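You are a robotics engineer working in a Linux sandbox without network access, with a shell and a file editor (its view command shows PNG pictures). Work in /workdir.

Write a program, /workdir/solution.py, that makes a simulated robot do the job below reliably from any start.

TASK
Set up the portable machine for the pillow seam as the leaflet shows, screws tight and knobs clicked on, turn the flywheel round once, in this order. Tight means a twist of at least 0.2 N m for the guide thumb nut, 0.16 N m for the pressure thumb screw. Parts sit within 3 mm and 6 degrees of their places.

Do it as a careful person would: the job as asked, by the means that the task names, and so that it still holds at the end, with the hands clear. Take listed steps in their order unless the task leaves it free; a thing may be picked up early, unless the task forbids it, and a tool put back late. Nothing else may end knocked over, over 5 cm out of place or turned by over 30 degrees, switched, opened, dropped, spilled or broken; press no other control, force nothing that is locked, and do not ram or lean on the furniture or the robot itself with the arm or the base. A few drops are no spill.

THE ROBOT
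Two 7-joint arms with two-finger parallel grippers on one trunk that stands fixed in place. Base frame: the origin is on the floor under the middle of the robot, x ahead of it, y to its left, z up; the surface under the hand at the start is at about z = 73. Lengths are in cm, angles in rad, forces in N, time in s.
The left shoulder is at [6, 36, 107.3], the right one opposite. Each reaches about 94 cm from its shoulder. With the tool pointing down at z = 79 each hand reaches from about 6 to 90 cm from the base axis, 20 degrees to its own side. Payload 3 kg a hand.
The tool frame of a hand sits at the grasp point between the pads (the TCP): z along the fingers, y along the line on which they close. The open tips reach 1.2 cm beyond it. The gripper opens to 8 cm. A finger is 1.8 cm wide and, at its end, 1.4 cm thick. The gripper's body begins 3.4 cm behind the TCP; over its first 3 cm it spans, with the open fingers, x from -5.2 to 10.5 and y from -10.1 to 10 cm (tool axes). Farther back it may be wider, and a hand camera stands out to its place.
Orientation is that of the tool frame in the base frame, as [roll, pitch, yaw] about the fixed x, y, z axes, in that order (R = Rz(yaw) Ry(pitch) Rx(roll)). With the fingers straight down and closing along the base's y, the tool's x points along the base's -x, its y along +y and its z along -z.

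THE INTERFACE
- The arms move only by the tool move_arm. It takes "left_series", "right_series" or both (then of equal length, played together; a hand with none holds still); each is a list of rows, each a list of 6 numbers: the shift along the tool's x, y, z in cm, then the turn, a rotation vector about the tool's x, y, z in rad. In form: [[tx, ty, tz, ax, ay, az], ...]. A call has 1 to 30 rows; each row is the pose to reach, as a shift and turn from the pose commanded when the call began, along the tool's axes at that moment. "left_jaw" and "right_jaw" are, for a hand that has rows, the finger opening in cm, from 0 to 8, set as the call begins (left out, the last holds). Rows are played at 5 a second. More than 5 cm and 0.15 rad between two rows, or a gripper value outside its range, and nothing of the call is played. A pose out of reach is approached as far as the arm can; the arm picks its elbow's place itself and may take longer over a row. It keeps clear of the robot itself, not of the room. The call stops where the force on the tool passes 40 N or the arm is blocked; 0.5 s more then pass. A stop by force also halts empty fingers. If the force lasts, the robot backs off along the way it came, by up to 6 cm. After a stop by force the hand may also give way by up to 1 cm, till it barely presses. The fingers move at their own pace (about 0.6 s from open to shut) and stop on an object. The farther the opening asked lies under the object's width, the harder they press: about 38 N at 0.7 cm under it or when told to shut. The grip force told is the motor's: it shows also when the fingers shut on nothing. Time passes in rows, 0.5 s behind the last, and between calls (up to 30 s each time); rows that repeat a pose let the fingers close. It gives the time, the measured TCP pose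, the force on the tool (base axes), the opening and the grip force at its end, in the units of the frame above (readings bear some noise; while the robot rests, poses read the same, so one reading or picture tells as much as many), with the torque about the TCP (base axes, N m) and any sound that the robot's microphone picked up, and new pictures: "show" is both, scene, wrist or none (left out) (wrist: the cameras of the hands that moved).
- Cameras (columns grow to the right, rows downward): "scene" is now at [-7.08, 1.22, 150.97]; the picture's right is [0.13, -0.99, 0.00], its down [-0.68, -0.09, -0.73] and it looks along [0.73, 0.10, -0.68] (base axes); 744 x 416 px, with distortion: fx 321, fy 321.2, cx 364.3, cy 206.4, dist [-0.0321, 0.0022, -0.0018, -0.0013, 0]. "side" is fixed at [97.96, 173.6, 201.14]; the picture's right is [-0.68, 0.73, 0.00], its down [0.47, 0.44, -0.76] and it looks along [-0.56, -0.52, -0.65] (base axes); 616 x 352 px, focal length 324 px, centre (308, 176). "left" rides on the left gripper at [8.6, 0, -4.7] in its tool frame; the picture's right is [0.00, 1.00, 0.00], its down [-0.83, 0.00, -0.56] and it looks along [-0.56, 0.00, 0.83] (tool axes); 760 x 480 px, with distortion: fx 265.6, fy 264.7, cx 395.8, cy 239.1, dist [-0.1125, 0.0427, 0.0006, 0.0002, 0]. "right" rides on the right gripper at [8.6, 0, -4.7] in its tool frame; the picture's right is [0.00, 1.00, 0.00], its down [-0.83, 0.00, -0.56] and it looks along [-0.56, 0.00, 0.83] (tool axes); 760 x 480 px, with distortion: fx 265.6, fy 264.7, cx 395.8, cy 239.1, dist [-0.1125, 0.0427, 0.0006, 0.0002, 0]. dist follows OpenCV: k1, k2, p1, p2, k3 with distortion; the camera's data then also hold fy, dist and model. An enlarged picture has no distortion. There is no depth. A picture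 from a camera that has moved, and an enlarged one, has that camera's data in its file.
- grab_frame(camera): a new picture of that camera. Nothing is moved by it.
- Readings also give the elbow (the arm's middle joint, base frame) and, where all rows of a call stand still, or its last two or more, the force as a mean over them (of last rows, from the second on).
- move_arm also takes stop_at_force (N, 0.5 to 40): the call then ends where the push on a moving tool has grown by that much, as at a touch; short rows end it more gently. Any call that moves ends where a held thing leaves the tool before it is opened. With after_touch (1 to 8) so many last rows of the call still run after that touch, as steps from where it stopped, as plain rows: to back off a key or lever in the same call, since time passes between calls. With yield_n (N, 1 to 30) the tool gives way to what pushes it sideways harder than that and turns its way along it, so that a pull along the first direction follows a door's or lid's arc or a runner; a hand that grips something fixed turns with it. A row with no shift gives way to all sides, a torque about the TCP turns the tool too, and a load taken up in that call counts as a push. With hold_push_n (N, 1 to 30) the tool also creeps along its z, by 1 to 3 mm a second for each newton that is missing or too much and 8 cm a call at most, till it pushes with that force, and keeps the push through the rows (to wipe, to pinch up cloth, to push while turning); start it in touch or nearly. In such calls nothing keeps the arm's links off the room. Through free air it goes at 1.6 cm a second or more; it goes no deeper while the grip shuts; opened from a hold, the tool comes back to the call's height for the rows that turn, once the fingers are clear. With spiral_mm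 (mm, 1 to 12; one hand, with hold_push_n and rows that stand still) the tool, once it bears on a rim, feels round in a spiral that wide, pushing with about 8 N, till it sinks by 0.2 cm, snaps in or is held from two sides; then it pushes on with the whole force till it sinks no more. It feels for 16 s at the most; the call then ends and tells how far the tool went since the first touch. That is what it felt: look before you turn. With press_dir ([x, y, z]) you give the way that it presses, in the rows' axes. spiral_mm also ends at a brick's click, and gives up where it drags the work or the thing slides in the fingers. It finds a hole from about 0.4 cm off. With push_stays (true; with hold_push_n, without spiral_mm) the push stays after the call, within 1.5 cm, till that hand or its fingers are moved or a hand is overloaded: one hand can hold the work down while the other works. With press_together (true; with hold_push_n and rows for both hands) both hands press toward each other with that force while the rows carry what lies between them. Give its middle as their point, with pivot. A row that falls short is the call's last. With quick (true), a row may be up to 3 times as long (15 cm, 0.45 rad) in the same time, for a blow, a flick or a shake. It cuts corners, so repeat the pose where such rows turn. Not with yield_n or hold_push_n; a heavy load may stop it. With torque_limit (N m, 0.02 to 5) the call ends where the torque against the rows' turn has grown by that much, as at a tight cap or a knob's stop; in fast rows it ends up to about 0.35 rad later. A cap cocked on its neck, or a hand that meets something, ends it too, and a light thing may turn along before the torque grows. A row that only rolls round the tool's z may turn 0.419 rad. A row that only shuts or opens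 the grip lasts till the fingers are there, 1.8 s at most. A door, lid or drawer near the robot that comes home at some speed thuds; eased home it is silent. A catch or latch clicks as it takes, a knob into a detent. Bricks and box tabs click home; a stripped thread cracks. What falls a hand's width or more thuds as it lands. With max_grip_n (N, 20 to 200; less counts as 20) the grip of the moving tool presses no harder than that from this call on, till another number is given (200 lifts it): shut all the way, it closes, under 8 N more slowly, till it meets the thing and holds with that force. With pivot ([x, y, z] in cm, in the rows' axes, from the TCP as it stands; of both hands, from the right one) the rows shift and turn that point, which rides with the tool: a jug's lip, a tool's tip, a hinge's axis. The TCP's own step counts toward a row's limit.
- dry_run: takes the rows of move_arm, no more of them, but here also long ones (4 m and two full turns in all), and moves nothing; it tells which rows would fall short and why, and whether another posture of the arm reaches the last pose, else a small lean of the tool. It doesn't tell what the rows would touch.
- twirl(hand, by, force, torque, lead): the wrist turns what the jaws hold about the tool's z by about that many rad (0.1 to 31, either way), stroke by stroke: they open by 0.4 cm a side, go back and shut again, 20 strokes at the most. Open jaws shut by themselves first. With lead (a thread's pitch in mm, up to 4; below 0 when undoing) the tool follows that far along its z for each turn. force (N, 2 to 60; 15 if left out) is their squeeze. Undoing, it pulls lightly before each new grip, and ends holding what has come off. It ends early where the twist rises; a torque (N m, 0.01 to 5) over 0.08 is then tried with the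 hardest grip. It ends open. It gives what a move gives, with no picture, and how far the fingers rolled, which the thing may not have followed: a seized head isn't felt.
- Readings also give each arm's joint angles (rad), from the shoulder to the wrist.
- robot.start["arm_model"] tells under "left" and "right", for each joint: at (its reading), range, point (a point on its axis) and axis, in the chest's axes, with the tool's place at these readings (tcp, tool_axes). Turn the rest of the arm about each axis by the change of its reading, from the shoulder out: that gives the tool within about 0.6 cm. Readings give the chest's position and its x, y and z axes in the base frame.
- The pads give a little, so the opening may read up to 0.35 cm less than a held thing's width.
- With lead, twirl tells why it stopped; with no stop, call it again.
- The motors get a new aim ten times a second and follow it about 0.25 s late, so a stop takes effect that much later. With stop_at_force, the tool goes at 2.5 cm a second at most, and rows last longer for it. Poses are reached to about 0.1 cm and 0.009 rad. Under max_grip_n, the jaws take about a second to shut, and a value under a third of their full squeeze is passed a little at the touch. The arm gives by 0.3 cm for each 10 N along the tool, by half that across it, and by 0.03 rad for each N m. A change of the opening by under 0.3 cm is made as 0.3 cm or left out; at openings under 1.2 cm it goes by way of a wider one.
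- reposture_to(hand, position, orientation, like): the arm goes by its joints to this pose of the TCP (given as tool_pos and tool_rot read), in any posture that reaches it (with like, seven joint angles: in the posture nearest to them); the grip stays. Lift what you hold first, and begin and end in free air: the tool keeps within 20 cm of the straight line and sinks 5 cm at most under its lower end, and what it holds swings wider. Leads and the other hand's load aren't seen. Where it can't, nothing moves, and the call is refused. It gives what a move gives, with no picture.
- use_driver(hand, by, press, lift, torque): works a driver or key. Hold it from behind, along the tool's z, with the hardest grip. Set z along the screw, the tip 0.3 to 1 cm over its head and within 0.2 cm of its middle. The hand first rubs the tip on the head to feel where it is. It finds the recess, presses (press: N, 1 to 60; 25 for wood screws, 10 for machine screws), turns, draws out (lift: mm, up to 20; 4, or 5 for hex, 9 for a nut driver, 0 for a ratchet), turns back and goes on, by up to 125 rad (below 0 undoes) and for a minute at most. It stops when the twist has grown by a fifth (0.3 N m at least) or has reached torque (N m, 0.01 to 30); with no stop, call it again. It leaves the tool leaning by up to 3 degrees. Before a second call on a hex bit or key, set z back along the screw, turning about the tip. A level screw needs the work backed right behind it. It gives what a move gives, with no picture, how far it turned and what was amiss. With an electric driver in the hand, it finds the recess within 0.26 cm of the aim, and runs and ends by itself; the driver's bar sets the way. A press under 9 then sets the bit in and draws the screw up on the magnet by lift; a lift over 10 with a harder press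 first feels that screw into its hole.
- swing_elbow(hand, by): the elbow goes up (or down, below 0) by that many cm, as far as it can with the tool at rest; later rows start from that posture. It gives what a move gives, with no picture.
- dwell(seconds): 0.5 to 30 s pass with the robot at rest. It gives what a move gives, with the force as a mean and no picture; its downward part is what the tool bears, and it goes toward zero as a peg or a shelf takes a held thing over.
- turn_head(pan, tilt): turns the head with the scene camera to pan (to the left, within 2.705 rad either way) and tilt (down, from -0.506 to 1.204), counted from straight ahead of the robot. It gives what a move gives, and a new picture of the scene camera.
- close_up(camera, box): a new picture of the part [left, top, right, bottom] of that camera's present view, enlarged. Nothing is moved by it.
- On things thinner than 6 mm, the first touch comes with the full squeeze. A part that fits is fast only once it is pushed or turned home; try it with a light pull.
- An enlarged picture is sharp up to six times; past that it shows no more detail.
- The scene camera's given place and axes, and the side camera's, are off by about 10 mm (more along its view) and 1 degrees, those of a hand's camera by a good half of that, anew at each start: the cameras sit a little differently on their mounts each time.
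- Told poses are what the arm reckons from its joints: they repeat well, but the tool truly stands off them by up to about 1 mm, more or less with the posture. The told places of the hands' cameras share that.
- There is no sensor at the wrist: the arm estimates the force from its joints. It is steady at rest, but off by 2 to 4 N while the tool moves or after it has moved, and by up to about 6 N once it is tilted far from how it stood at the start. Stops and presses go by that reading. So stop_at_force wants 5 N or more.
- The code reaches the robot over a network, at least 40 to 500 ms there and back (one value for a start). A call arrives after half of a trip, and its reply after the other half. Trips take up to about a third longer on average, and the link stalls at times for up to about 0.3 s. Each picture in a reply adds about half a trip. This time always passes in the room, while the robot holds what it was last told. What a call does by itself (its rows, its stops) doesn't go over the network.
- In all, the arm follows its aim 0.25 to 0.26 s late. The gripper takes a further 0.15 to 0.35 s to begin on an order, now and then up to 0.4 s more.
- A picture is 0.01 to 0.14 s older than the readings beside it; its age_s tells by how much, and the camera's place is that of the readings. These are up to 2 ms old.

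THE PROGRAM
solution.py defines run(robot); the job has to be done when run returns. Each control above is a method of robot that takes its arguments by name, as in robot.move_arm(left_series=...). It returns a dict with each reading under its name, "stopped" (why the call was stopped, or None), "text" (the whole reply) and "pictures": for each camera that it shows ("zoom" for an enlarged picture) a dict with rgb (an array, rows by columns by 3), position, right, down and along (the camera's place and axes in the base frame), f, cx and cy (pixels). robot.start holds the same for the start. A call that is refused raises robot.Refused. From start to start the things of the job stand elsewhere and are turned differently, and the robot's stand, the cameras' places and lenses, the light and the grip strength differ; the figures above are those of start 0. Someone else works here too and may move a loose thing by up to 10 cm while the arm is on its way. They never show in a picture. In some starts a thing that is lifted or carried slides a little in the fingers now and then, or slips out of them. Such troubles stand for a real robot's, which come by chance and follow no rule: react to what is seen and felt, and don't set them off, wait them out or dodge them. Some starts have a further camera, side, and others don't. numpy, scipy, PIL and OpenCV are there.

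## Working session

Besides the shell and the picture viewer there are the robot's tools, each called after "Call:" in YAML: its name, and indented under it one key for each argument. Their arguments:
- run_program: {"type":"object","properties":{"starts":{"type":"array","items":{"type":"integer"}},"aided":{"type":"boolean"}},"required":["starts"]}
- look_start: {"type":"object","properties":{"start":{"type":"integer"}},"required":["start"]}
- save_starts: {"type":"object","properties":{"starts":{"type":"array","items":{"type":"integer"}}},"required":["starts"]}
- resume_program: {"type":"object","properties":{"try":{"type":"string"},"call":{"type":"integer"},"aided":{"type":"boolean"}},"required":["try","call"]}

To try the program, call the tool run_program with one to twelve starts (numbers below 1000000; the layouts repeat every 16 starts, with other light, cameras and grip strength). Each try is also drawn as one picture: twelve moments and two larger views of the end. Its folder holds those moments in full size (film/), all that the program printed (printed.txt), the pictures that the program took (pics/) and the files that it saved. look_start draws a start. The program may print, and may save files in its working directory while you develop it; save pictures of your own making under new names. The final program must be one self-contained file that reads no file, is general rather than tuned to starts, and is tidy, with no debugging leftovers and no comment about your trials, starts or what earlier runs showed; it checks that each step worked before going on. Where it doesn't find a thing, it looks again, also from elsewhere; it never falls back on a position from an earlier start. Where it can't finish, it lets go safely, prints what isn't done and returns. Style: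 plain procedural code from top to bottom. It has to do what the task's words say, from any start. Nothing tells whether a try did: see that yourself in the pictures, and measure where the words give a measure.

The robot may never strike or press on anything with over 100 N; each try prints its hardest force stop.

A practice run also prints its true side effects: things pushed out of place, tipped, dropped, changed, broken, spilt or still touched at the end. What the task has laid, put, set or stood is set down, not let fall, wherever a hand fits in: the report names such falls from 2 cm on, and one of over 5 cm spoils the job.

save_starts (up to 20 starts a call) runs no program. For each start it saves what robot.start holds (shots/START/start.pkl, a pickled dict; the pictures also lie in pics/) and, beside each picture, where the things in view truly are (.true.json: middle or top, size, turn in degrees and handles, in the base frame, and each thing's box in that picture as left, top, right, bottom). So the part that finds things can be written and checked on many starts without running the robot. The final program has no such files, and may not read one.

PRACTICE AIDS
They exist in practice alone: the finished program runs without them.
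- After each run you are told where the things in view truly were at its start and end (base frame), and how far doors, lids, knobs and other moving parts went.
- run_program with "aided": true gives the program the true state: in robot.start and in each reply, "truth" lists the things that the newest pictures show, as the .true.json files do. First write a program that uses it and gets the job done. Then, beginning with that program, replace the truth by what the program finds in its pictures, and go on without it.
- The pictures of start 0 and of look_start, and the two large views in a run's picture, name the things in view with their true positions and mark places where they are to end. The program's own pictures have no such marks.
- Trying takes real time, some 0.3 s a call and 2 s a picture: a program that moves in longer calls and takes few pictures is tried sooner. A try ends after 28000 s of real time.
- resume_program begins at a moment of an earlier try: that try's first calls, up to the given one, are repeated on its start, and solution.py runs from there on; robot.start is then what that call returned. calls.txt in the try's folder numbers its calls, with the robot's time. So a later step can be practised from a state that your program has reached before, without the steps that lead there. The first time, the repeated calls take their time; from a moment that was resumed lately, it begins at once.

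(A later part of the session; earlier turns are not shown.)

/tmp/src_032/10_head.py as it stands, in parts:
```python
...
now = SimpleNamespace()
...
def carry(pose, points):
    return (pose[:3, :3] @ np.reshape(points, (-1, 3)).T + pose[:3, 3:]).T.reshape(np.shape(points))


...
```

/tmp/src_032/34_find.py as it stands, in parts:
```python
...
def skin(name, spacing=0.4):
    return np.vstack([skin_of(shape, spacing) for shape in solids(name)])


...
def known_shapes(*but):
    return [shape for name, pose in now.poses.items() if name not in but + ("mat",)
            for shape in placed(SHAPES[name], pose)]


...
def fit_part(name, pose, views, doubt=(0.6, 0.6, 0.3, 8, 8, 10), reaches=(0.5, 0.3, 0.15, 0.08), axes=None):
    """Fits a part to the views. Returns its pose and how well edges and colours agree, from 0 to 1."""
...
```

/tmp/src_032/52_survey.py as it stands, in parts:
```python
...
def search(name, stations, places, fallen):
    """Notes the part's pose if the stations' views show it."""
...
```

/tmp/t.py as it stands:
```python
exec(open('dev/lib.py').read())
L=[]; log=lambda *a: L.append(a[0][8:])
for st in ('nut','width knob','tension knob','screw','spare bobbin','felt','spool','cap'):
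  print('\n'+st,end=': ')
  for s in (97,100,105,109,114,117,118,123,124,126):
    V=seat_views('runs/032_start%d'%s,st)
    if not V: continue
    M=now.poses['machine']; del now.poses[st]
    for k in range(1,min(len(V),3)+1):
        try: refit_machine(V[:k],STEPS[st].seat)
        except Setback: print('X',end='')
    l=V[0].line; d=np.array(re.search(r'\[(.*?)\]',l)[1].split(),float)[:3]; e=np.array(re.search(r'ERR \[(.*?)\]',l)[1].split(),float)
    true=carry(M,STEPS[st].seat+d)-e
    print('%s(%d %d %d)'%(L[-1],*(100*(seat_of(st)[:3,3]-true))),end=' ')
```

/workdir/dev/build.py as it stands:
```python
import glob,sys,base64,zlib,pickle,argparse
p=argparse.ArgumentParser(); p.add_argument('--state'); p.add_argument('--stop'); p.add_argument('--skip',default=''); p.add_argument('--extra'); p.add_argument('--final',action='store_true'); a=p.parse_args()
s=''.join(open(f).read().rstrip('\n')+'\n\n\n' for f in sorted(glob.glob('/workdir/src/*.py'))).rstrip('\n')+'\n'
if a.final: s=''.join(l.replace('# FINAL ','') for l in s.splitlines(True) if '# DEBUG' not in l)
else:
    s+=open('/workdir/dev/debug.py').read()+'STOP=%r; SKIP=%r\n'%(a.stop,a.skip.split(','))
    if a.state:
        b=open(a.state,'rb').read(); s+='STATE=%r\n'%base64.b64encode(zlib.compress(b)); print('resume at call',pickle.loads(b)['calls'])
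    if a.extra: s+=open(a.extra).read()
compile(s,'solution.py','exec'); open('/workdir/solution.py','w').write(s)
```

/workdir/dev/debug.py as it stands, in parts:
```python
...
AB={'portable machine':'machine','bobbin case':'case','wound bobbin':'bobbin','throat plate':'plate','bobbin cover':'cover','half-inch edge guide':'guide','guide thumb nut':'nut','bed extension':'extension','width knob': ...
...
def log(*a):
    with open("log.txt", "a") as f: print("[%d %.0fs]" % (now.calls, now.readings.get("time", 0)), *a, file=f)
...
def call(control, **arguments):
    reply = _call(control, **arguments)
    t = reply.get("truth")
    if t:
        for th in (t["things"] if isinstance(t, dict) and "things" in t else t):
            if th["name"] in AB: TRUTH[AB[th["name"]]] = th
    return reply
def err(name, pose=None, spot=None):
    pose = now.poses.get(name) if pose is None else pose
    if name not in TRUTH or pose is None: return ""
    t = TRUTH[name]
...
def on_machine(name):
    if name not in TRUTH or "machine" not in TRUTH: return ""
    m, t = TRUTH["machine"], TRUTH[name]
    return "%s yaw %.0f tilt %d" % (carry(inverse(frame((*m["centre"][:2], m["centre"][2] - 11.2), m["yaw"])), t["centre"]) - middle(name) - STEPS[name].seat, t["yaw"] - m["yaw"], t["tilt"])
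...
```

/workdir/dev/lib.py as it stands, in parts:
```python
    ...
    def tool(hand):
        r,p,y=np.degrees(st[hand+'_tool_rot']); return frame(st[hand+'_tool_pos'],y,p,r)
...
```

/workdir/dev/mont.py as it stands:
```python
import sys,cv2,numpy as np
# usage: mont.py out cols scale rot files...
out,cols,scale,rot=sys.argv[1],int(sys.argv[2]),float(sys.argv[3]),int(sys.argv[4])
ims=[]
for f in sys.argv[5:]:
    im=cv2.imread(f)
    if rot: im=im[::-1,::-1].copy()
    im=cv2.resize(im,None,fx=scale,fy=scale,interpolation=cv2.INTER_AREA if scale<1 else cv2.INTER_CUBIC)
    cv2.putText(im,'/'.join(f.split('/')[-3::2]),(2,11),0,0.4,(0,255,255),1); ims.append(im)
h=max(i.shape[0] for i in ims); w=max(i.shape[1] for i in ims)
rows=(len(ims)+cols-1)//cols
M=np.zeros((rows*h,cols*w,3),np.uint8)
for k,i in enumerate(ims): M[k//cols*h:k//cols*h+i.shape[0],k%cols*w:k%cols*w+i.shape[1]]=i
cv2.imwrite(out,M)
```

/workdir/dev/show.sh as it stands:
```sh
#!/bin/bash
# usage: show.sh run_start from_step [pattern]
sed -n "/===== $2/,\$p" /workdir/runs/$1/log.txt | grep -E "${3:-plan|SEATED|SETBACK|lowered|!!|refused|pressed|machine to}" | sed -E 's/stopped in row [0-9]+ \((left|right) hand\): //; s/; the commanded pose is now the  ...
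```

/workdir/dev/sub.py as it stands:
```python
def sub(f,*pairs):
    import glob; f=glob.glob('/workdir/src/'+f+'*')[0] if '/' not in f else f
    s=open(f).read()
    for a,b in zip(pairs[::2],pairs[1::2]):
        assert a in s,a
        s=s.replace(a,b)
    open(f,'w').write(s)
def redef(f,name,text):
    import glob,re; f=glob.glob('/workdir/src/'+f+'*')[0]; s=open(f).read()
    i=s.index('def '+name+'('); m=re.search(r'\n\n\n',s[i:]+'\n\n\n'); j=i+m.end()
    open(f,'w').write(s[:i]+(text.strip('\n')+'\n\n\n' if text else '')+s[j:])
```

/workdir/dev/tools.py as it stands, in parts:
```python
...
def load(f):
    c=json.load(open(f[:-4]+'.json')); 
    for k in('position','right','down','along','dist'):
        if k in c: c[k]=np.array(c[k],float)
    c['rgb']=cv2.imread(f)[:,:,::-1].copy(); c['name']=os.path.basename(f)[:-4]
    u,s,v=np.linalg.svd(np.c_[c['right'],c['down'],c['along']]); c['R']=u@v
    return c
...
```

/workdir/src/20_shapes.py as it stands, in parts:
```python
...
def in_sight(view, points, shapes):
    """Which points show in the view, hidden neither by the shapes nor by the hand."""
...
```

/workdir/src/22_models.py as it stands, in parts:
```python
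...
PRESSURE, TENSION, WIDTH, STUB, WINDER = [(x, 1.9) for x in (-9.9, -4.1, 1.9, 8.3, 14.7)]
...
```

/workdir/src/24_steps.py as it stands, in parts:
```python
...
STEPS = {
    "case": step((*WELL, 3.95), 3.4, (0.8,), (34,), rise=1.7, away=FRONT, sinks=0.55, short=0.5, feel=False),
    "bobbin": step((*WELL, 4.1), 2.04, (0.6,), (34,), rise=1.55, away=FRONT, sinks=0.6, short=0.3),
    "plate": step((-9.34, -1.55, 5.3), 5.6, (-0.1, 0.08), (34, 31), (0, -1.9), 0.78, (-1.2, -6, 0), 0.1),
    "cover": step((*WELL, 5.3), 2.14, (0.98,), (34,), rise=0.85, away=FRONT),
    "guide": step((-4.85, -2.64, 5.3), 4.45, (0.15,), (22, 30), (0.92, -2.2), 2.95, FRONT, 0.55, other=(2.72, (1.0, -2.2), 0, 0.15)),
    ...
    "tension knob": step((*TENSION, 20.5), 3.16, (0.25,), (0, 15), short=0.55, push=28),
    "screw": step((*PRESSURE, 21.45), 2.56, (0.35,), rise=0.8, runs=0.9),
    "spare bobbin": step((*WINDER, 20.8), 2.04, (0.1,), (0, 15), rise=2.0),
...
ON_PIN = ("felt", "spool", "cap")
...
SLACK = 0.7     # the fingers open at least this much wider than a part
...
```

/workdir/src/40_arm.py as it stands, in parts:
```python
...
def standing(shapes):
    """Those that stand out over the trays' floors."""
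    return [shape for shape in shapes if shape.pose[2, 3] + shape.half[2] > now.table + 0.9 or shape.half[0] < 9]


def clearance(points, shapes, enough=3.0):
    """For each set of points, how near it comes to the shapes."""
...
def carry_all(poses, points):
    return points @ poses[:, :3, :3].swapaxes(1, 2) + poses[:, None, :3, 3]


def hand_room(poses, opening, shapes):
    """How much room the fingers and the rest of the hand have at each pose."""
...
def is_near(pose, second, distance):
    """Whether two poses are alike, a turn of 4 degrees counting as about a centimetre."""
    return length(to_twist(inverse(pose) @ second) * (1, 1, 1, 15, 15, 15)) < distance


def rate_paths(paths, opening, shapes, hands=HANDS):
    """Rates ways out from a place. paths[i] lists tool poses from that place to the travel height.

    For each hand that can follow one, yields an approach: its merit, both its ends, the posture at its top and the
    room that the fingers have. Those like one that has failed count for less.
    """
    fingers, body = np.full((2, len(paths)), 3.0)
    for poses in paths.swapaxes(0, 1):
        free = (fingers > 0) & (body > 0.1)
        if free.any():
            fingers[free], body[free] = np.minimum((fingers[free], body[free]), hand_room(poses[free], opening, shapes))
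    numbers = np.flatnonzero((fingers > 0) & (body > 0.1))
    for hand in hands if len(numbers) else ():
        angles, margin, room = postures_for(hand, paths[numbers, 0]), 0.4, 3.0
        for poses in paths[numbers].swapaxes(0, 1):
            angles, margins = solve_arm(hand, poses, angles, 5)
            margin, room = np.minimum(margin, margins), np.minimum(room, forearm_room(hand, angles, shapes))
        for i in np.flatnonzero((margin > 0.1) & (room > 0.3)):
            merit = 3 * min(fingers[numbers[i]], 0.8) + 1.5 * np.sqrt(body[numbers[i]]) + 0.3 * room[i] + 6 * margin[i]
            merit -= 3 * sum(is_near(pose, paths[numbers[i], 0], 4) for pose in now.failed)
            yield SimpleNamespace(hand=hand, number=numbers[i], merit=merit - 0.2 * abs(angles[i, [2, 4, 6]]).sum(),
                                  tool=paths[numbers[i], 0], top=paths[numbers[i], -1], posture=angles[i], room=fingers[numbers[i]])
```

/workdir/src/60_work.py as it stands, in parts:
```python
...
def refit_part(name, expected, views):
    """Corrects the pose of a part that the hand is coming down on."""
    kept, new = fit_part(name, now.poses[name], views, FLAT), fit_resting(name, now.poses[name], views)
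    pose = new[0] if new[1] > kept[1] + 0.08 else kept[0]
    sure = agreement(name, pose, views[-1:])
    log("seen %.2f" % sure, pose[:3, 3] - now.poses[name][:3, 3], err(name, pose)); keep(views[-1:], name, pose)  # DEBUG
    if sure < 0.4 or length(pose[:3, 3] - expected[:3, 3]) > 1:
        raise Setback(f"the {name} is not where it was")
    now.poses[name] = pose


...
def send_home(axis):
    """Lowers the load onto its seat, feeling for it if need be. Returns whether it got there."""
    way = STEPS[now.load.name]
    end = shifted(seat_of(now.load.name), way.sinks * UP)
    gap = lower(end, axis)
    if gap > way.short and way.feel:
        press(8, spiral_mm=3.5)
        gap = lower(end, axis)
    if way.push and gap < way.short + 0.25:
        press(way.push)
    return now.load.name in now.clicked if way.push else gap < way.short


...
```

```bash
cd /workdir; echo "DEG = np.array([1, 1, 1, 57.3, 57.3, 57.3])" >> dev/lib.py; python3 /tmp/t.py
```

```text
nut: 0.78(-16 8 -10) 0.69(-2 2 -14) 0.77(-27 0 -16) 0.70(-18 5 -2) 0.78(-9 6 -6) 0.71(4 2 -8) 0.79(-13 8 -10) 0.76(-1 2 -2) 0.78(-2 16 -7) 0.67(-25 9 -1) 
width knob: 0.76(12 -6 -3) 0.77(0 5 -3) 0.80(-23 -7 -5) 0.75(-17 -3 3) 0.74(0 -16 -13) 0.74(-9 -6 -5) 0.82(-6 5 2) 0.79(-2 5 -9) 0.71(9 10 -3) 0.78(-5 4 1) 
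tension knob: 0.78(-3 12 0) 0.75(-2 4 7) 0.75(-23 -7 -1) 0.71(-17 -5 6) 0.78(4 -16 -12) 0.79(-1 9 11) 0.72(13 2 0) 0.77(7 -6 4) 0.78(3 10 2) 0.79(-8 3 6) 
screw: 0.77(-3 12 2) 0.73(1 -4 -4) 0.79(-23 -2 4) 0.75(-15 -2 8) 0.82(0 2 5) 0.73(-10 11 14) 0.51(5 2 1) 0.73(9 -3 8) 0.71(7 8 0) 0.77(-15 8 11) 
spare bobbin: 0.74(12 -19 16) 0.75(22 0 7) 0.75(-6 7 6) 0.74(-7 -15 -8) 0.59(-12 -28 12) 0.71(-8 4 -4) 0.70(-7 -26 3) 0.60(19 -10 6) 
felt: 0.88(7 -14 3) 0.91(4 6 8) 0.86(-15 1 8) 0.93(-7 -12 -7) 0.58(-4 -18 -6) 0.57(-6 6 -9) 0.78(-1 -19 -6) 0.92(12 -4 5) 
spool: 0.88(5 -17 9) 0.91(7 -3 11) 0.88(-15 -22 7) 0.87(-7 0 -1) 0.89(7 -6 10) 
cap: 0.90(0 -22 13) 0.90(1 -6 16) 0.92(-23 -27 11) 0.86(-10 -2 1) 0.83(-1 2 9) 
```

```bash
cd /workdir; python3 - <<'EOF'
exec(open('dev/sub.py').read())
sub('24','(*PRESSURE, 21.45), 2.56, (0.35,), rise=0.8, runs=0.9)','(*PRESSURE, 21.33), 2.56, (0.35,), rise=0.8, short=0.14, runs=0.78)')
sub('60','if way.push else gap < way.short','if way.push else gap < max(way.short, 0.22)')
EOF
python3 dev/build.py --skip "case,bobbin,plate,cover,guide,nut,extension,tension knob"; python3 -c "import solution"
```

```text
(no output)
```

Call:
run_program:
  starts: [100,109,114,124,126]
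  aided: true

```text
start 100: the program ran to its end; ended at 1136 s after 483 calls; force stops 0; side effects: none; picture: runs/033_start100/film.png
truly, at the start (base frame, cm): portable machine middle [65.3, 13.9, 84.2], turned 44.0 degrees; bobbin case middle [51.8, 38.0, 74.4], turned -90.0 degrees; wound bobbin middle [52.8, 43.2, 74.3], turned 88.0 degrees; throat plate middle [61.3, 38.5, 74.7], turned -90.0 degrees; bobbin cover middle [51.8, 49.7, 74.5], turned -90.0 degrees; half-inch edge guide middle [72.6, 39.0, 74.3], turned -90.0 degrees; bed extension middle [69.2, 49.0, 75.6], turned -90.0 degrees; spool felt middle [66.8, -18.5, 74.7], turned -90.0 degrees; top spool middle [59.6, -24.2, 75.9], turned 138.0 degrees; spare bobbin middle [49.1, -27.1, 74.3], turned -165.0 degrees; guide thumb nut middle [57.2, 46.9, 74.4], turned 113.0 degrees; pressure thumb screw middle [80.9, -8.7, 73.8], turned -27.0 degrees; tension knob middle [53.2, -21.8, 74.5], turned -146.0 degrees; width knob middle [81.4, -26.4, 73.8], turned -113.0 degrees; spool holder pin middle [66.6, -22.9, 74.5], turned 117.0 degrees; spool cap middle [59.1, -16.4, 74.3], turned 105.0 degrees
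truly, at the end (base frame, cm): portable machine middle [70.5, 10.6, 84.2], turned -88.0 degrees; bobbin case middle [51.8, 38.0, 74.4], turned -90.0 degrees; wound bobbin middle [52.8, 43.2, 74.3], turned 88.0 degrees; throat plate middle [61.3, 38.5, 74.7], turned -90.0 degrees; bobbin cover middle [51.8, 49.7, 74.5], turned -90.0 degrees; half-inch edge guide middle [72.6, 39.0, 74.3], turned -90.0 degrees; bed extension middle [69.2, 49.0, 75.6], turned -90.0 degrees; spool felt middle [72.6, 2.5, 94.9], turned -118.0 degrees; top spool middle [72.6, 2.5, 97.3], turned 155.0 degrees; spare bobbin middle [72.9, -4.0, 94.4], turned 152.0 degrees; guide thumb nut middle [57.2, 46.9, 74.4], turned 113.0 degrees; pressure thumb screw middle [72.0, 20.6, 94.4], turned 52.0 degrees; tension knob middle [53.4, -21.7, 74.5], turned -146.0 degrees; width knob middle [72.4, 8.8, 94.3], turned -99.0 degrees; spool holder pin middle [72.6, 2.5, 97.0], turned 167.0 degrees; spool cap middle [72.5, 2.5, 100.2], turned 47.0 degrees
screw: the screw is not where it was
The machine is set up and its flywheel turned round once.

start 109: the program ran to its end; ended at 1028 s after 418 calls; force stops 0; side effects: none; picture: runs/033_start109/film.png
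truly, at the start (base frame, cm): portable machine middle [53.3, -4.9, 84.2], turned 128.0 degrees; bobbin case middle [41.9, 21.2, 74.4], turned -105.0 degrees; wound bobbin middle [46.8, 16.1, 73.6], turned -7.0 degrees; throat plate middle [51.3, 23.5, 74.7], turned -90.0 degrees; bobbin cover middle [48.6, 30.3, 74.5], turned -100.0 degrees; half-inch edge guide middle [65.3, 24.9, 74.3], turned -46.0 degrees; bed extension middle [59.2, 34.0, 75.6], turned -90.0 degrees; spool felt middle [56.8, -33.5, 74.7], turned -90.0 degrees; top spool middle [50.3, -44.2, 75.9], turned 86.0 degrees; spare bobbin middle [36.1, -40.0, 73.6], turned -92.0 degrees; guide thumb nut middle [42.1, 29.5, 74.4], turned 128.0 degrees; pressure thumb screw middle [71.5, -30.7, 73.8], turned -146.0 degrees; tension knob middle [41.8, -33.5, 74.5], turned -90.0 degrees; width knob middle [64.8, -31.6, 74.5], turned -10.0 degrees; spool holder pin middle [41.8, -41.8, 74.5], turned 104.0 degrees; spool cap middle [51.8, -34.8, 74.3], turned -13.0 degrees
truly, at the end (base frame, cm): portable machine middle [66.1, -1.9, 84.2], turned -79.0 degrees; bobbin case middle [41.9, 21.2, 74.4], turned -105.0 degrees; wound bobbin middle [46.8, 16.1, 73.6], turned -7.0 degrees; throat plate middle [51.3, 23.5, 74.7], turned -90.0 degrees; bobbin cover middle [48.6, 30.3, 74.5], turned -100.0 degrees; half-inch edge guide middle [65.3, 24.9, 74.3], turned -46.0 degrees; bed extension middle [59.2, 34.0, 75.6], turned -90.0 degrees; spool felt middle [69.6, -9.7, 94.8], turned -154.0 degrees; top spool middle [69.5, -9.6, 97.2], turned 126.0 degrees; spare bobbin middle [70.8, -15.9, 94.4], turned 55.0 degrees; guide thumb nut middle [42.1, 29.5, 74.4], turned 128.0 degrees; pressure thumb screw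 middle [66.0, 8.2, 94.4], turned -58.0 degrees; tension knob middle [41.8, -33.5, 74.5], turned -90.0 degrees; width knob middle [68.3, -3.4, 94.3], turned -48.0 degrees; spool holder pin middle [69.6, -9.7, 97.0], turned 40.0 degrees; spool cap middle [69.6, -9.7, 100.2], turned 11.0 degrees
The machine is set up and its flywheel turned round once.

start 114: the program ran to its end; ended at 1068 s after 536 calls; force stops 0; side effects: none; picture: runs/033_start114/film.png
truly, at the start (base frame, cm): portable machine middle [67.0, -1.2, 84.2], turned 96.0 degrees; bobbin case middle [46.8, 28.0, 74.4], turned -90.0 degrees; wound bobbin middle [44.4, 32.2, 74.3], turned -10.0 degrees; throat plate middle [56.3, 28.5, 74.7], turned -90.0 degrees; bobbin cover middle [46.8, 39.7, 74.5], turned -90.0 degrees; half-inch edge guide middle [67.6, 29.0, 74.3], turned -90.0 degrees; bed extension middle [64.2, 39.0, 75.6], turned -90.0 degrees; spool felt middle [61.8, -28.5, 74.7], turned -90.0 degrees; top spool middle [51.7, -36.2, 75.9], turned -171.0 degrees; spare bobbin middle [45.9, -39.5, 74.3], turned 141.0 degrees; guide thumb nut middle [59.8, 34.1, 74.4], turned 82.0 degrees; pressure thumb screw middle [71.1, -30.2, 74.5], turned 145.0 degrees; tension knob middle [50.4, -31.6, 74.5], turned 86.0 degrees; width knob middle [75.7, -36.6, 73.8], turned 102.0 degrees; spool holder pin middle [56.3, -37.6, 74.5], turned 176.0 degrees; spool cap middle [42.7, -18.0, 73.6], turned -31.0 degrees
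truly, at the end (base frame, cm): portable machine middle [70.2, 4.0, 84.2], turned -89.0 degrees; bobbin case middle [46.8, 28.0, 74.4], turned -90.0 degrees; wound bobbin middle [44.4, 32.2, 74.3], turned -10.0 degrees; throat plate middle [56.3, 28.5, 74.7], turned -90.0 degrees; bobbin cover middle [46.8, 39.7, 74.5], turned -90.0 degrees; half-inch edge guide middle [67.6, 29.0, 74.3], turned -90.0 degrees; bed extension middle [64.2, 39.0, 75.6], turned -90.0 degrees; spool felt middle [72.2, -4.3, 94.8], turned 43.0 degrees; top spool middle [72.2, -4.3, 97.2], turned -142.0 degrees; spare bobbin middle [72.4, -10.6, 94.4], turned 10.0 degrees; guide thumb nut middle [59.8, 34.1, 74.4], turned 82.0 degrees; pressure thumb screw middle [72.0, 14.0, 94.4], turned -135.0 degrees; tension knob middle [50.5, -31.3, 74.5], turned 86.0 degrees; width knob middle [72.2, 2.2, 94.3], turned 148.0 degrees; spool holder pin middle [72.2, -4.3, 97.0], turned 136.0 degrees; spool cap middle [72.2, -4.3, 100.2], turned -30.0 degrees
spare bobbin: the fingers missed the spare bobbin
spare bobbin: the fingers missed the spare bobbin
pin: the pin is not where it was
pin: the pin is not where it was
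The machine is set up and its flywheel turned round once.

start 124: the program ran to its end; ended at 904 s after 425 calls; force stops 0; side effects: none; picture: runs/033_start124/film.png
truly, at the start (base frame, cm): portable machine middle [64.7, 17.9, 84.2], turned 147.0 degrees; bobbin case middle [51.3, 43.1, 74.4], turned -89.0 degrees; wound bobbin middle [62.4, 49.2, 74.3], turned 32.0 degrees; throat plate middle [60.8, 43.8, 74.7], turned -89.0 degrees; bobbin cover middle [51.0, 54.8, 74.5], turned -89.0 degrees; half-inch edge guide middle [72.0, 44.5, 74.3], turned -89.0 degrees; bed extension middle [68.4, 54.5, 75.6], turned -89.0 degrees; spool felt middle [66.8, -13.5, 74.7], turned -90.0 degrees; top spool middle [57.6, -19.0, 75.9], turned 28.0 degrees; spare bobbin middle [69.2, -22.4, 74.3], turned -7.0 degrees; guide thumb nut middle [56.7, 53.7, 74.4], turned -89.0 degrees; pressure thumb screw middle [74.2, -21.5, 74.5], turned -90.0 degrees; tension knob middle [52.0, -16.6, 74.5], turned 139.0 degrees; width knob middle [79.8, -5.9, 73.8], turned 112.0 degrees; spool holder pin middle [62.9, -19.0, 74.5], turned 3.0 degrees; spool cap middle [47.1, -4.2, 73.6], turned -118.0 degrees
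truly, at the end (base frame, cm): portable machine middle [66.3, 18.0, 84.2], turned -110.0 degrees; bobbin case middle [51.3, 43.1, 74.4], turned -89.0 degrees; wound bobbin middle [62.4, 49.2, 74.3], turned 32.0 degrees; throat plate middle [60.8, 43.8, 74.7], turned -89.0 degrees; bobbin cover middle [51.0, 54.8, 74.5], turned -89.0 degrees; half-inch edge guide middle [72.0, 44.5, 74.3], turned -89.0 degrees; bed extension middle [68.4, 54.5, 75.6], turned -89.0 degrees; spool felt middle [65.1, 9.5, 94.8], turned -112.0 degrees; top spool middle [65.1, 9.5, 97.2], turned 51.0 degrees; spare bobbin middle [62.9, 3.6, 94.4], turned 153.0 degrees; guide thumb nut middle [56.7, 53.7, 74.4], turned -89.0 degrees; pressure thumb screw middle [71.5, 26.6, 94.4], turned -136.0 degrees; tension knob middle [52.1, -16.9, 74.5], turned 139.0 degrees; width knob middle [67.4, 15.6, 94.3], turned 21.0 degrees; spool holder pin middle [65.2, 9.6, 96.9], turned 160.0 degrees; spool cap middle [65.2, 9.6, 100.1], turned -125.0 degrees
The machine is set up and its flywheel turned round once.

start 126: the program ran to its end; ended at 1019 s after 477 calls; force stops 0; side effects: none; picture: runs/033_start126/film.png
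truly, at the start (base frame, cm): portable machine middle [59.6, 15.6, 84.2], turned -7.0 degrees; bobbin case middle [46.9, 41.2, 74.4], turned -83.0 degrees; wound bobbin middle [55.9, 48.1, 74.3], turned -178.0 degrees; throat plate middle [56.2, 42.8, 74.7], turned -83.0 degrees; bobbin cover middle [45.1, 46.4, 74.5], turned 85.0 degrees; half-inch edge guide middle [78.0, 36.4, 73.6], turned -149.0 degrees; bed extension middle [62.9, 54.1, 75.6], turned -83.0 degrees; spool felt middle [61.8, -13.5, 74.7], turned -90.0 degrees; top spool middle [45.1, -20.0, 75.9], turned 157.0 degrees; spare bobbin middle [49.6, -19.7, 74.3], turned -62.0 degrees; guide thumb nut middle [51.3, 52.3, 74.4], turned -83.0 degrees; pressure thumb screw middle [69.2, -21.5, 74.5], turned -90.0 degrees; tension knob middle [58.3, -5.2, 73.8], turned 90.0 degrees; width knob middle [75.4, -9.8, 73.8], turned 161.0 degrees; spool holder pin middle [64.2, -18.0, 74.5], turned -2.0 degrees; spool cap middle [43.5, -2.0, 73.6], turned -164.0 degrees
truly, at the end (base frame, cm): portable machine middle [67.9, 16.7, 84.2], turned -99.0 degrees; bobbin case middle [46.9, 41.2, 74.4], turned -83.0 degrees; wound bobbin middle [55.9, 48.1, 74.3], turned -178.0 degrees; throat plate middle [56.2, 42.8, 74.7], turned -83.0 degrees; bobbin cover middle [45.1, 46.4, 74.5], turned 85.0 degrees; half-inch edge guide middle [78.0, 36.4, 73.6], turned -149.0 degrees; bed extension middle [62.9, 54.1, 75.6], turned -83.0 degrees; spool felt middle [68.6, 8.3, 94.8], turned -101.0 degrees; top spool middle [68.5, 8.3, 97.2], turned 162.0 degrees; spare bobbin middle [67.5, 1.9, 94.4], turned 52.0 degrees; guide thumb nut middle [51.3, 52.3, 74.4], turned -83.0 degrees; pressure thumb screw middle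 [71.4, 26.2, 94.4], turned 19.0 degrees; tension knob middle [58.3, -5.2, 73.8], turned 90.0 degrees; width knob middle [69.5, 14.6, 94.3], turned -150.0 degrees; spool holder pin middle [68.5, 8.2, 97.0], turned 173.0 degrees; spool cap middle [68.5, 8.2, 100.2], turned -143.0 degrees
width knob: the width knob is not where it was
spare bobbin: the spare bobbin is not where it was
The machine is set up and its flywheel turned round once.
```

```bash
cd /workdir; cat > dev/brief.py <<'EOF'
import sys,re,glob
# one line per run: for each step gaps at the seat, spirals (S), setbacks (X) and the true end offset in mm / tilt
steps=sys.argv[2].split(',') if len(sys.argv)>2 else None
for f in sorted(glob.glob('/workdir/runs/%s*/log.txt'%sys.argv[1])):
    out=f.split('/')[-2][9:]+':'
    for p in open(f).read().split('===== ')[1:]:
        n=p.split('\n')[0]
        if n in('survey','machine') or steps and n not in steps: continue
        s=''; on=False
        for l in p.splitlines():
            if 'machine 0' in l: on=True
            if '] plan' in l: on=False
            if on and '] lowered' in l: s+='%d,'%round(100*float(re.search(r'lowered \[(.*?)\]',l)[1].split()[2]))
            if 'pressed 8' in l: s+='S'
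            if 'SETBACK' in l: s+='X'
            if 'leant' in l: s+='L'
            if 'thud' in l: s+='T'
            m=re.search(r'SEATED.*true \[(.*?)\] yaw (-?\d+) tilt (\d+)',l)
            if m:
                v=[float(x) for x in m[1].split()]; s+='(%.1f %s%s)'%(10*(v[0]**2+v[1]**2)**.5,m[3],' y%d'%((int(m[2])+90)%180-90) if n in('plate','cover','guide','extension') else '')
        if n=='flywheel': s+=' '.join(re.findall(r'\] wheel \d+ (-?\d+)',p)[-1:])
        out+=' '+n[:4]+' '+s
    print(out)
EOF
python3 dev/brief.py 033; grep -h "\] pin 0" runs/033_start*/log.txt | awk 'NR%3==0' | sed -E 's/  +/ /g; s/\[ /[/g; s/.*\] pin//' | head -15; for s in 100 114 126; do grep -B3 "SETBACK.*where" runs/033_start$s/log.txt | grep -E "seen|SETB" | cut -c1-110; done; grep -h "\] found" runs/033_start{100,114,126}/log.txt | grep -E "screw|pin|width|spare" | cut -c1-90
```

```text
100: widt 19,(0.0 0) scre X41,S5,(0.4 0) spar 1,(0.7 0) pin 75,S22,40,(0.6 0) felt -7,(1.6 1) spoo -8,(2.5 1) cap -3,(5.0 4) flyw 374
109: widt 13,(1.0 0) scre 27,S1,(0.3 0) spar 148,S-10,(1.0 0) pin 50,(0.5 0) felt -11,(0.9 0) spoo -12,(1.7 1) cap -6,(0.9 0) flyw 372
114: widt 19,(0.0 0) scre 1,(1.0 0) spar XX1,(1.4 0) pin XX50,(0.0 1) felt -3,(1.0 2) spoo -8,(2.2 2) cap 10,(1.4 1) flyw 372
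124: widt 22,(0.8 0) scre 1,(0.6 0) spar 139,S-12,(1.7 0) pin 56,(0.7 0) felt -10,(0.7 0) spoo -12,(2.9 2) cap 2,(1.5 0) flyw 370
126: widt X24,(1.1 0) scre 30,S5,(0.8 0) spar X-1,(0.9 0) pin 45,(0.2 0) felt -4,(1.2 0) spoo -10,(1.1 0) cap -5,(0.2 0) flyw 364
 0.61 [0. -0.05 -0.02 -0.07 0.06 -0. ] ERR [-0.02 0.04 0.01] tilt 0/0
 0.71 [-0.07 -0.12 -0.03 -0.73 0.14 0. ] ERR [-0.13 0.13 0.06] tilt 1/1
 0.69 [-0.08 0.03 -0.02 2.28 0.96 -0. ] ERR [-0.13 0.06 0.13] tilt 2/1
 0.58 [0.01 0.01 -0.03 0.14 -0.41 0. ] ERR [-0.05 0.09 0.06] tilt 0/0
 0.77 [-0.01 -0.12 -0.02 -0.08 0.08 0. ] ERR [-0.21 0.02 0.05] tilt 0/0
 0.69 [-0.09 0.06 -0.01 2.48 0.17 0. ] ERR [-0.26 0.06 0.09] tilt 2/1
 0.73 [-0.06 -0.03 -0.02 0.9 -0.27 0. ] ERR [-0.07 -0.15 -0.03] tilt 1/1
 0.82 [0.04 -0.06 -0.03 0.51 0.49 -0. ] ERR [-0.08 -0.16 -0.02] tilt 1/2
 0.79 [-0.04 0.06 -0.03 3.04 1.02 -0. ] ERR [-0.07 -0.13 -0.03] tilt 3/2
 0.67 [-0.01 0.03 -0.02 0.35 -0.2 0. ] ERR [-0.1 -0.16 0.03] tilt 0/0
 0.81 [0.1 0.02 -0.03 0.14 -0.74 -0. ] ERR [-0.17 -0.12 0.07] tilt 1/0
 0.80 [-0.08 0.05 -0.03 1.51 2.32 0. ] ERR [-0.14 -0.12 0.06] tilt 3/2
 0.71 [0.02 -0.02 -0.01 0.18 -0.37 -0. ] ERR [0.13 -0.07 0.06] tilt 0/0
 0.82 [-0.01 0.01 -0.02 -1.78 -2.12 -0. ] ERR [0.19 0.08 0.15] tilt 3/0
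 0.61 [-0.07 0.12 -0.03 1.84 0.87 0. ] ERR [-0.11 0.04 0.02] tilt 2/0
[149 267s] seen 0.88 [0.04 0.09 0.13] ERR [-0.06  0.09  0.12] tilt 0/0
[151 271s] seen 0.03 [-0.02  0.    0.04] ERR [0.02 5.89 0.16] tilt 0/0
[151 271s] SETBACK the screw is not where it was
[278 608s] seen 0.87 [ 0.15 -0.08 -0.18] ERR [ 0.08 -0.08 -0.14] tilt 99/99
[280 612s] seen 0.79 [-0.01 -0.01  0.02] ERR [ 0.08 -0.09 -0.12] tilt 99/99
[282 615s] seen 0.00 [-0.  0.  0.] ERR [ 0.07 -0.09 -0.12] tilt 99/99
[282 615s] SETBACK the pin is not where it was
[325 687s] seen 0.26 [ 0.05 -0.02  0.  ] ERR [-2.3   2.33  0.11] tilt 99/99
[325 687s] SETBACK the pin is not where it was
[115 169s] seen 0.06 [0.06 0.   0.02] ERR [0.16 5.   0.02] tilt 0/0
[115 169s] SETBACK the width knob is not where it was
[230 567s] seen 0.97 [-0.01  0.    0.07] ERR [0.11 0.04 0.13] tilt 0/0
[232 572s] seen 0.90 [ 0.03  0.01 -0.06] ERR [0.14 0.04 0.08] tilt 0/0
[234 574s] seen 0.00 [ 0.  0. -0.] ERR [0.14 0.04 0.07] tilt 0/0
[234 574s] SETBACK the spare bobbin is not where it was
[72 69s] found width knob 0.89 ERR [-0.02  0.17  0.03] tilt 0/0
[72 69s] found spare bobbin 0.92 ERR [-0.01  0.11 -0.03] tilt 0/0
[72 69s] found pin 0.85 ERR [-0.04  0.13  0.02] tilt 99/99
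[72 69s] found screw 0.82 ERR [0.02 0.18 0.06] tilt 0/0
[169 291s] found screw 0.74 ERR [-0.01  0.13  0.09] tilt 0/0
[72 46s] found width knob 0.89 ERR [-0.07 -0.1  -0.03] tilt 0/0
[72 46s] found spare bobbin 0.96 ERR [-0.04 -0.05  0.03] tilt 0/0
[72 46s] found pin 0.84 ERR [-0.09 -0.07  0.04] tilt 99/99
[72 46s] found screw 0.78 ERR [-0.06 -0.11 -0.02] tilt 0/0
[214 493s] found spare bobbin 0.93 ERR [-0.1  -0.07 -0.03] tilt 0/0
[245 545s] found spare bobbin 0.93 ERR [-0.12 -0.15  0.07] tilt 0/0
[300 630s] found pin 0.92 ERR [-0.01 -0.08 -0.04] tilt 99/99
[343 705s] found pin 0.86 ERR [-0.05 -0.1   0.02] tilt 99/99
[72 54s] found width knob 0.88 ERR [0.12 0.02 0.1 ] tilt 0/0
[72 54s] found spare bobbin 0.88 ERR [0.12 0.03 0.07] tilt 0/0
[72 54s] found pin 0.88 ERR [0.15 0.04 0.07] tilt 99/99
[72 54s] found screw 0.78 ERR [0.12 0.03 0.14] tilt 0/0
[132 184s] found width knob 0.93 ERR [0.06 0.06 0.17] tilt 0/0
[252 590s] found spare bobbin 0.94 ERR [0.13 0.03 0.04] tilt 0/0
```

```bash
cd /workdir; grep FINAL runs/033_start100/log.txt | sed 's/.*; pin/pin/'; W=130 dev/show.sh 033_start100 cap "pressed|snap|SEATED|pin 0"; W=110 dev/show.sh 033_start114 spare "gripped|stopped|plan" | head -9; W=130 dev/show.sh 033_start109 spare "machine 0|pressed|lowered" | head -5; n=$(grep -m1 "gripped 2.[34].* 2.04" runs/033_start114/log.txt | sed 's/\[//; s/ .*//'); python3 dev/mont.py /tmp/m.png 3 0.6 0 runs/033_start114/k282_* runs/033_start126/k234_* $(ls runs/033_start114/k*_sparebobbin.jpg | sed -n 3p)
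```

```text
pin [-0.13 -0.08  0.02] yaw 255 tilt 2; felt [-0.13 -0.08  0.06] yaw -30 tilt 2; spool [-0.13 -0.08  0.08] yaw 243 tilt 2; cap [-0.14 -0.18  0.  ] yaw 135 tilt 2
[425 986s] pin 0.69 [-0.06 -0.01 -0.01 2. 0.8 0.] ERR [-0.14 0.06 0.14] tilt 2/1
[427 988s] pin 0.70 [-0.07 0.01 -0.02 2.16 0.88 -0.] ERR [-0.13 0.06 0.12] tilt 2/1
[429 991s] pin 0.69 [-0.08 0.03 -0.02 2.28 0.96 -0.] ERR [-0.13 0.06 0.13] tilt 2/1
[434 1002s] !! move_arm snap []
[434 1002s] pressed 28 [0.02 0.04 -0.21] [-0.5, -1.5, 28.9] ['heard: snap'] [0.03 -0.15 -0.1] yaw 135 tilt 1
[440 1011s] SEATED cap 0.83 [-0.38 -0.17 -0.1 2.37 -3.8 0.] true [-0.37 -0.34 0.] yaw 135 tilt 4
[182 451s] plan spare bobbin r(46,-40) y0 t0 m5.7 r(72,-10) y-45 t-0 m7.6 True
[195 477s] gripped 2.37 2.04
[214 493s] plan spare bobbin r(46,-39) y-180 t-0 m4.4 r(72,-10) y-45 t-0 m7.6 True
[226 523s] gripped 2.41 2.04
[245 545s] plan spare bobbin r(46,-39) y90 t15 m3.4 r(72,-10) y-45 t15 m6.6 True
[254 565s] gripped 1.96 2.04
[269 588s] stopped row 14 (right hand): the force on the tool change [-0.7, -0.3, 1.4] short by [0.06 -0.11 -0
[275 596s] plan pin r(56,-38) y-4 t-0 m4.8 r(52,-12) y-45 t0 m6.9 False
[300 630s] plan pin r(56,-38) y173 t-0 m4.4 r(52,-12) y135 t-0 m6.9 False
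[185 502s] machine 0.75 [-0.06 0.13 0.07 -0.01 -0. 0.55] ERR [-0.14 0.09 0.02] yaw 0.0
[187 504s] machine 0.75 [-0. -0. 0.01 -0.01 0. 0.1] ERR [-0.14 0.09 0.04] yaw 0.1
[189 508s] machine 0.73 [0. 0. -0.01 -0.01 0. -0.] ERR [-0.14 0.08 0.03] yaw 0.1
[194 517s] lowered [0.03 0.09 1.48] [0.2, -1.5, -1.8] ERR [0.05 0.01 -0.12] tilt 1/0
[195 522s] pressed 8 [0.18 -0.06 -0.11] [0.7, -0.2, -2.0] ): it sank and bears again ['h: [0.13, -0.16, -1.6]'] [-0.08 -0.06 0.03]
```

View /tmp/m.png

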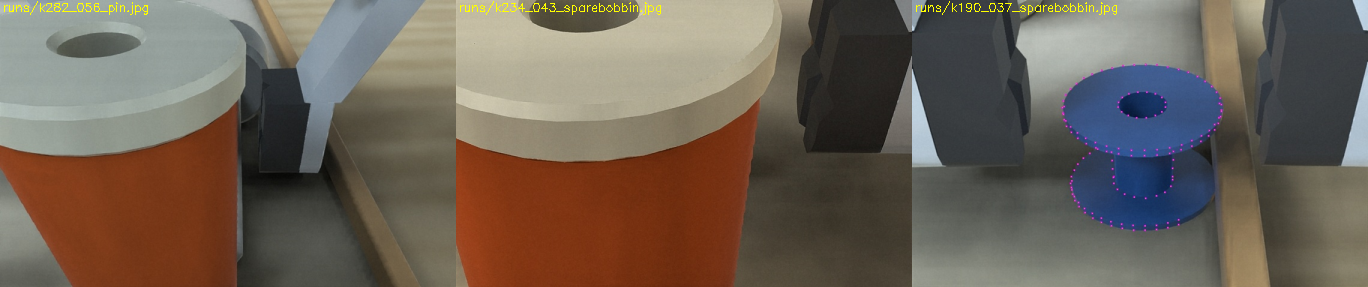

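```bash
cd /workdir; python3 - <<'EOF'
exec(open('dev/sub.py').read())
sub('40','''    for hand in hands if len(numbers) else ():
        angles, margin, room''','''    if not len(numbers):
        return
    sight = carry_all(paths[numbers, 0], np.linspace((1, 0, 0), (8.4, 0, -4.6), 12))
    hampered = (clearance(sight, standing(shapes)) < 0.3) | (hand_room(paths[numbers, 0], opening - SLACK, shapes)[0] < 0)
    for hand in hands:
        angles, margin, room''','''            merit -= 3 * sum(is_near(pose, paths[numbers[i], 0], 4) for pose in now.failed)''',
'''            merit -= 3 * (hampered[i] + sum(is_near(pose, paths[numbers[i], 0], 4) for pose in now.failed))''',
'''Those like one that has failed count for less.
''','''It counts for less if something blocks the camera's sight or the closing fingers, or if
    one like it has failed.
''')
sub('60','''    kept, new = fit_part(name''','''    if len(views) > 1 and in_sight(views[-1], carry(now.poses[name], skin(name)), known_shapes(name)).mean() < 0.25:
        return
    kept, new = fit_part(name''','''"""Corrects the pose of a part that the hand is coming down on."""''','''"""Corrects the pose of a part that the hand is coming down on, unless it is hidden by now."""''')
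s=open('dev/debug.py').read().replace('''TRUTH[AB[th["name"]]] = th
''','''TRUTH[AB[th["name"]]] = th
    with open("trace.txt", "a") as f:
        n = getattr(now, "subject", None); h = now.load.hand if getattr(now, "load", None) else None
        print("[%d]" % now.calls, control[:5], {k: v for k, v in arguments.items() if k[-3:] in ("jaw", "h_n", "rce")}, h and now.readings[h + "_ft_force"], h and tool(h)[:3, 3], n in STEPS and on_machine(n), "| pin" if n in ON_PIN else "", on_machine("pin") if n in ON_PIN else "", file=f)
''',1); open('dev/debug.py','w').write(s)
EOF
W=150 dev/show.sh 033_start100 pin "pressed|snap|SEATED|lowered|stopped" | sed '/SEATED/q' | tail -11; python3 dev/build.py --state runs/033_start100/state_pin.pkl --skip "case,bobbin,plate,cover,guide,nut,extension,tension knob" --stop flywheel
```

```text
[324 787s] stopped row 8 (right hand): the force on the tool changed [-0.1, -0.5, -0.8] short by [0. 0.02 -0.9]
[324 787s] lowered [-0.04 -0.01 0.75] [-0.1, -0.5, -0.8] ERR [0.11 0.2 0.11] tilt 2/2
[325 790s] stopped row 10 (right hand): it sank and bears again, or [-2.5, -2.8, 1.3] short by [-0.13 -0.1 0.53]
[325 790s] pressed 8 [0.11 0.06 0.22] [-2.5, -2.8, 1.3] ): it sank and bears again ['ch: [0.12, 0.11, -0.5]'] [0.23 -0.45 0.43] yaw 255 tilt 7
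[326 792s] lowered [0.13 0.07 0.22] [-3.5, -3.4, 6.6] ERR [0.34 0.3 -0.12] tilt 2/8
[327 795s] pressed 28 [0.2 0.12 -0.12] [-2.5, -3.8, 27.3] [] [0.23 -0.35 0.12] yaw 255 tilt 7
[335 808s] stopped row 8 (right hand): the force on the tool changed [-1.0, -0.3, 0.0] short by [0.04 -0.08 -0.55]
[335 808s] lowered [0.1 0.04 0.4] [-1.0, -0.3, 0.0] ERR [0.07 0.11 -0.05] tilt 1/1
[336 810s] !! move_arm snap []
[336 810s] pressed 28 [0.15 0.09 -0.2] [-8.6, -3.8, 28.7] ['heard: snap'] [0.03 -0.05 -0.07] yaw 255 tilt 0
[342 819s] SEATED pin 0.76 [-0.01 -0. -0.07 -1.05 -0.65 0.] true [0.03 -0.05 0.02] yaw 255 tilt 0
resume at call 257
```

```bash
cd /workdir && ls && wc -l src/*.py && cat dev/build.py && ls runs | tail -20
```

```text
dev
pics
runs
shots
solution.py
src
start0
summ.py
    90 src/10_head.py
   119 src/20_shapes.py
    86 src/22_models.py
    50 src/24_steps.py
    88 src/30_camera.py
    65 src/32_fit.py
   276 src/34_find.py
   147 src/40_arm.py
   320 src/42_plan.py
   150 src/50_move.py
    83 src/52_survey.py
   483 src/60_work.py
    54 src/90_run.py
  2011 total
import glob,sys,base64,zlib,pickle,argparse
p=argparse.ArgumentParser(); p.add_argument('--state'); p.add_argument('--stop'); p.add_argument('--skip',default=''); p.add_argument('--extra'); p.add_argument('--final',action='store_true'); a=p.parse_args()
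s=''.join(open(f).read().rstrip('\n')+'\n\n\n' for f in sorted(glob.glob('/workdir/src/*.py'))).rstrip('\n')+'\n'
if a.final: s=''.join(l.replace('# FINAL ','') for l in s.splitlines(True) if '# DEBUG' not in l)
else:
    s+=open('/workdir/dev/debug.py').read()+'STOP=%r; SKIP=%r\n'%(a.stop,a.skip.split(','))
    if a.state:
        b=open(a.state,'rb').read(); s+='STATE=%r\n'%base64.b64encode(zlib.compress(b)); print('resume at call',pickle.loads(b)['calls'])
    if a.extra: s+=open(a.extra).read()
compile(s,'solution.py','exec'); open('/workdir/solution.py','w').write(s)
029_start99
030_start96
031_start96
032_start100
032_start105
032_start109
032_start114
032_start115
032_start117
032_start118
032_start122
032_start123
032_start124
032_start126
032_start97
033_start100
033_start109
033_start114
033_start124
033_start126
```

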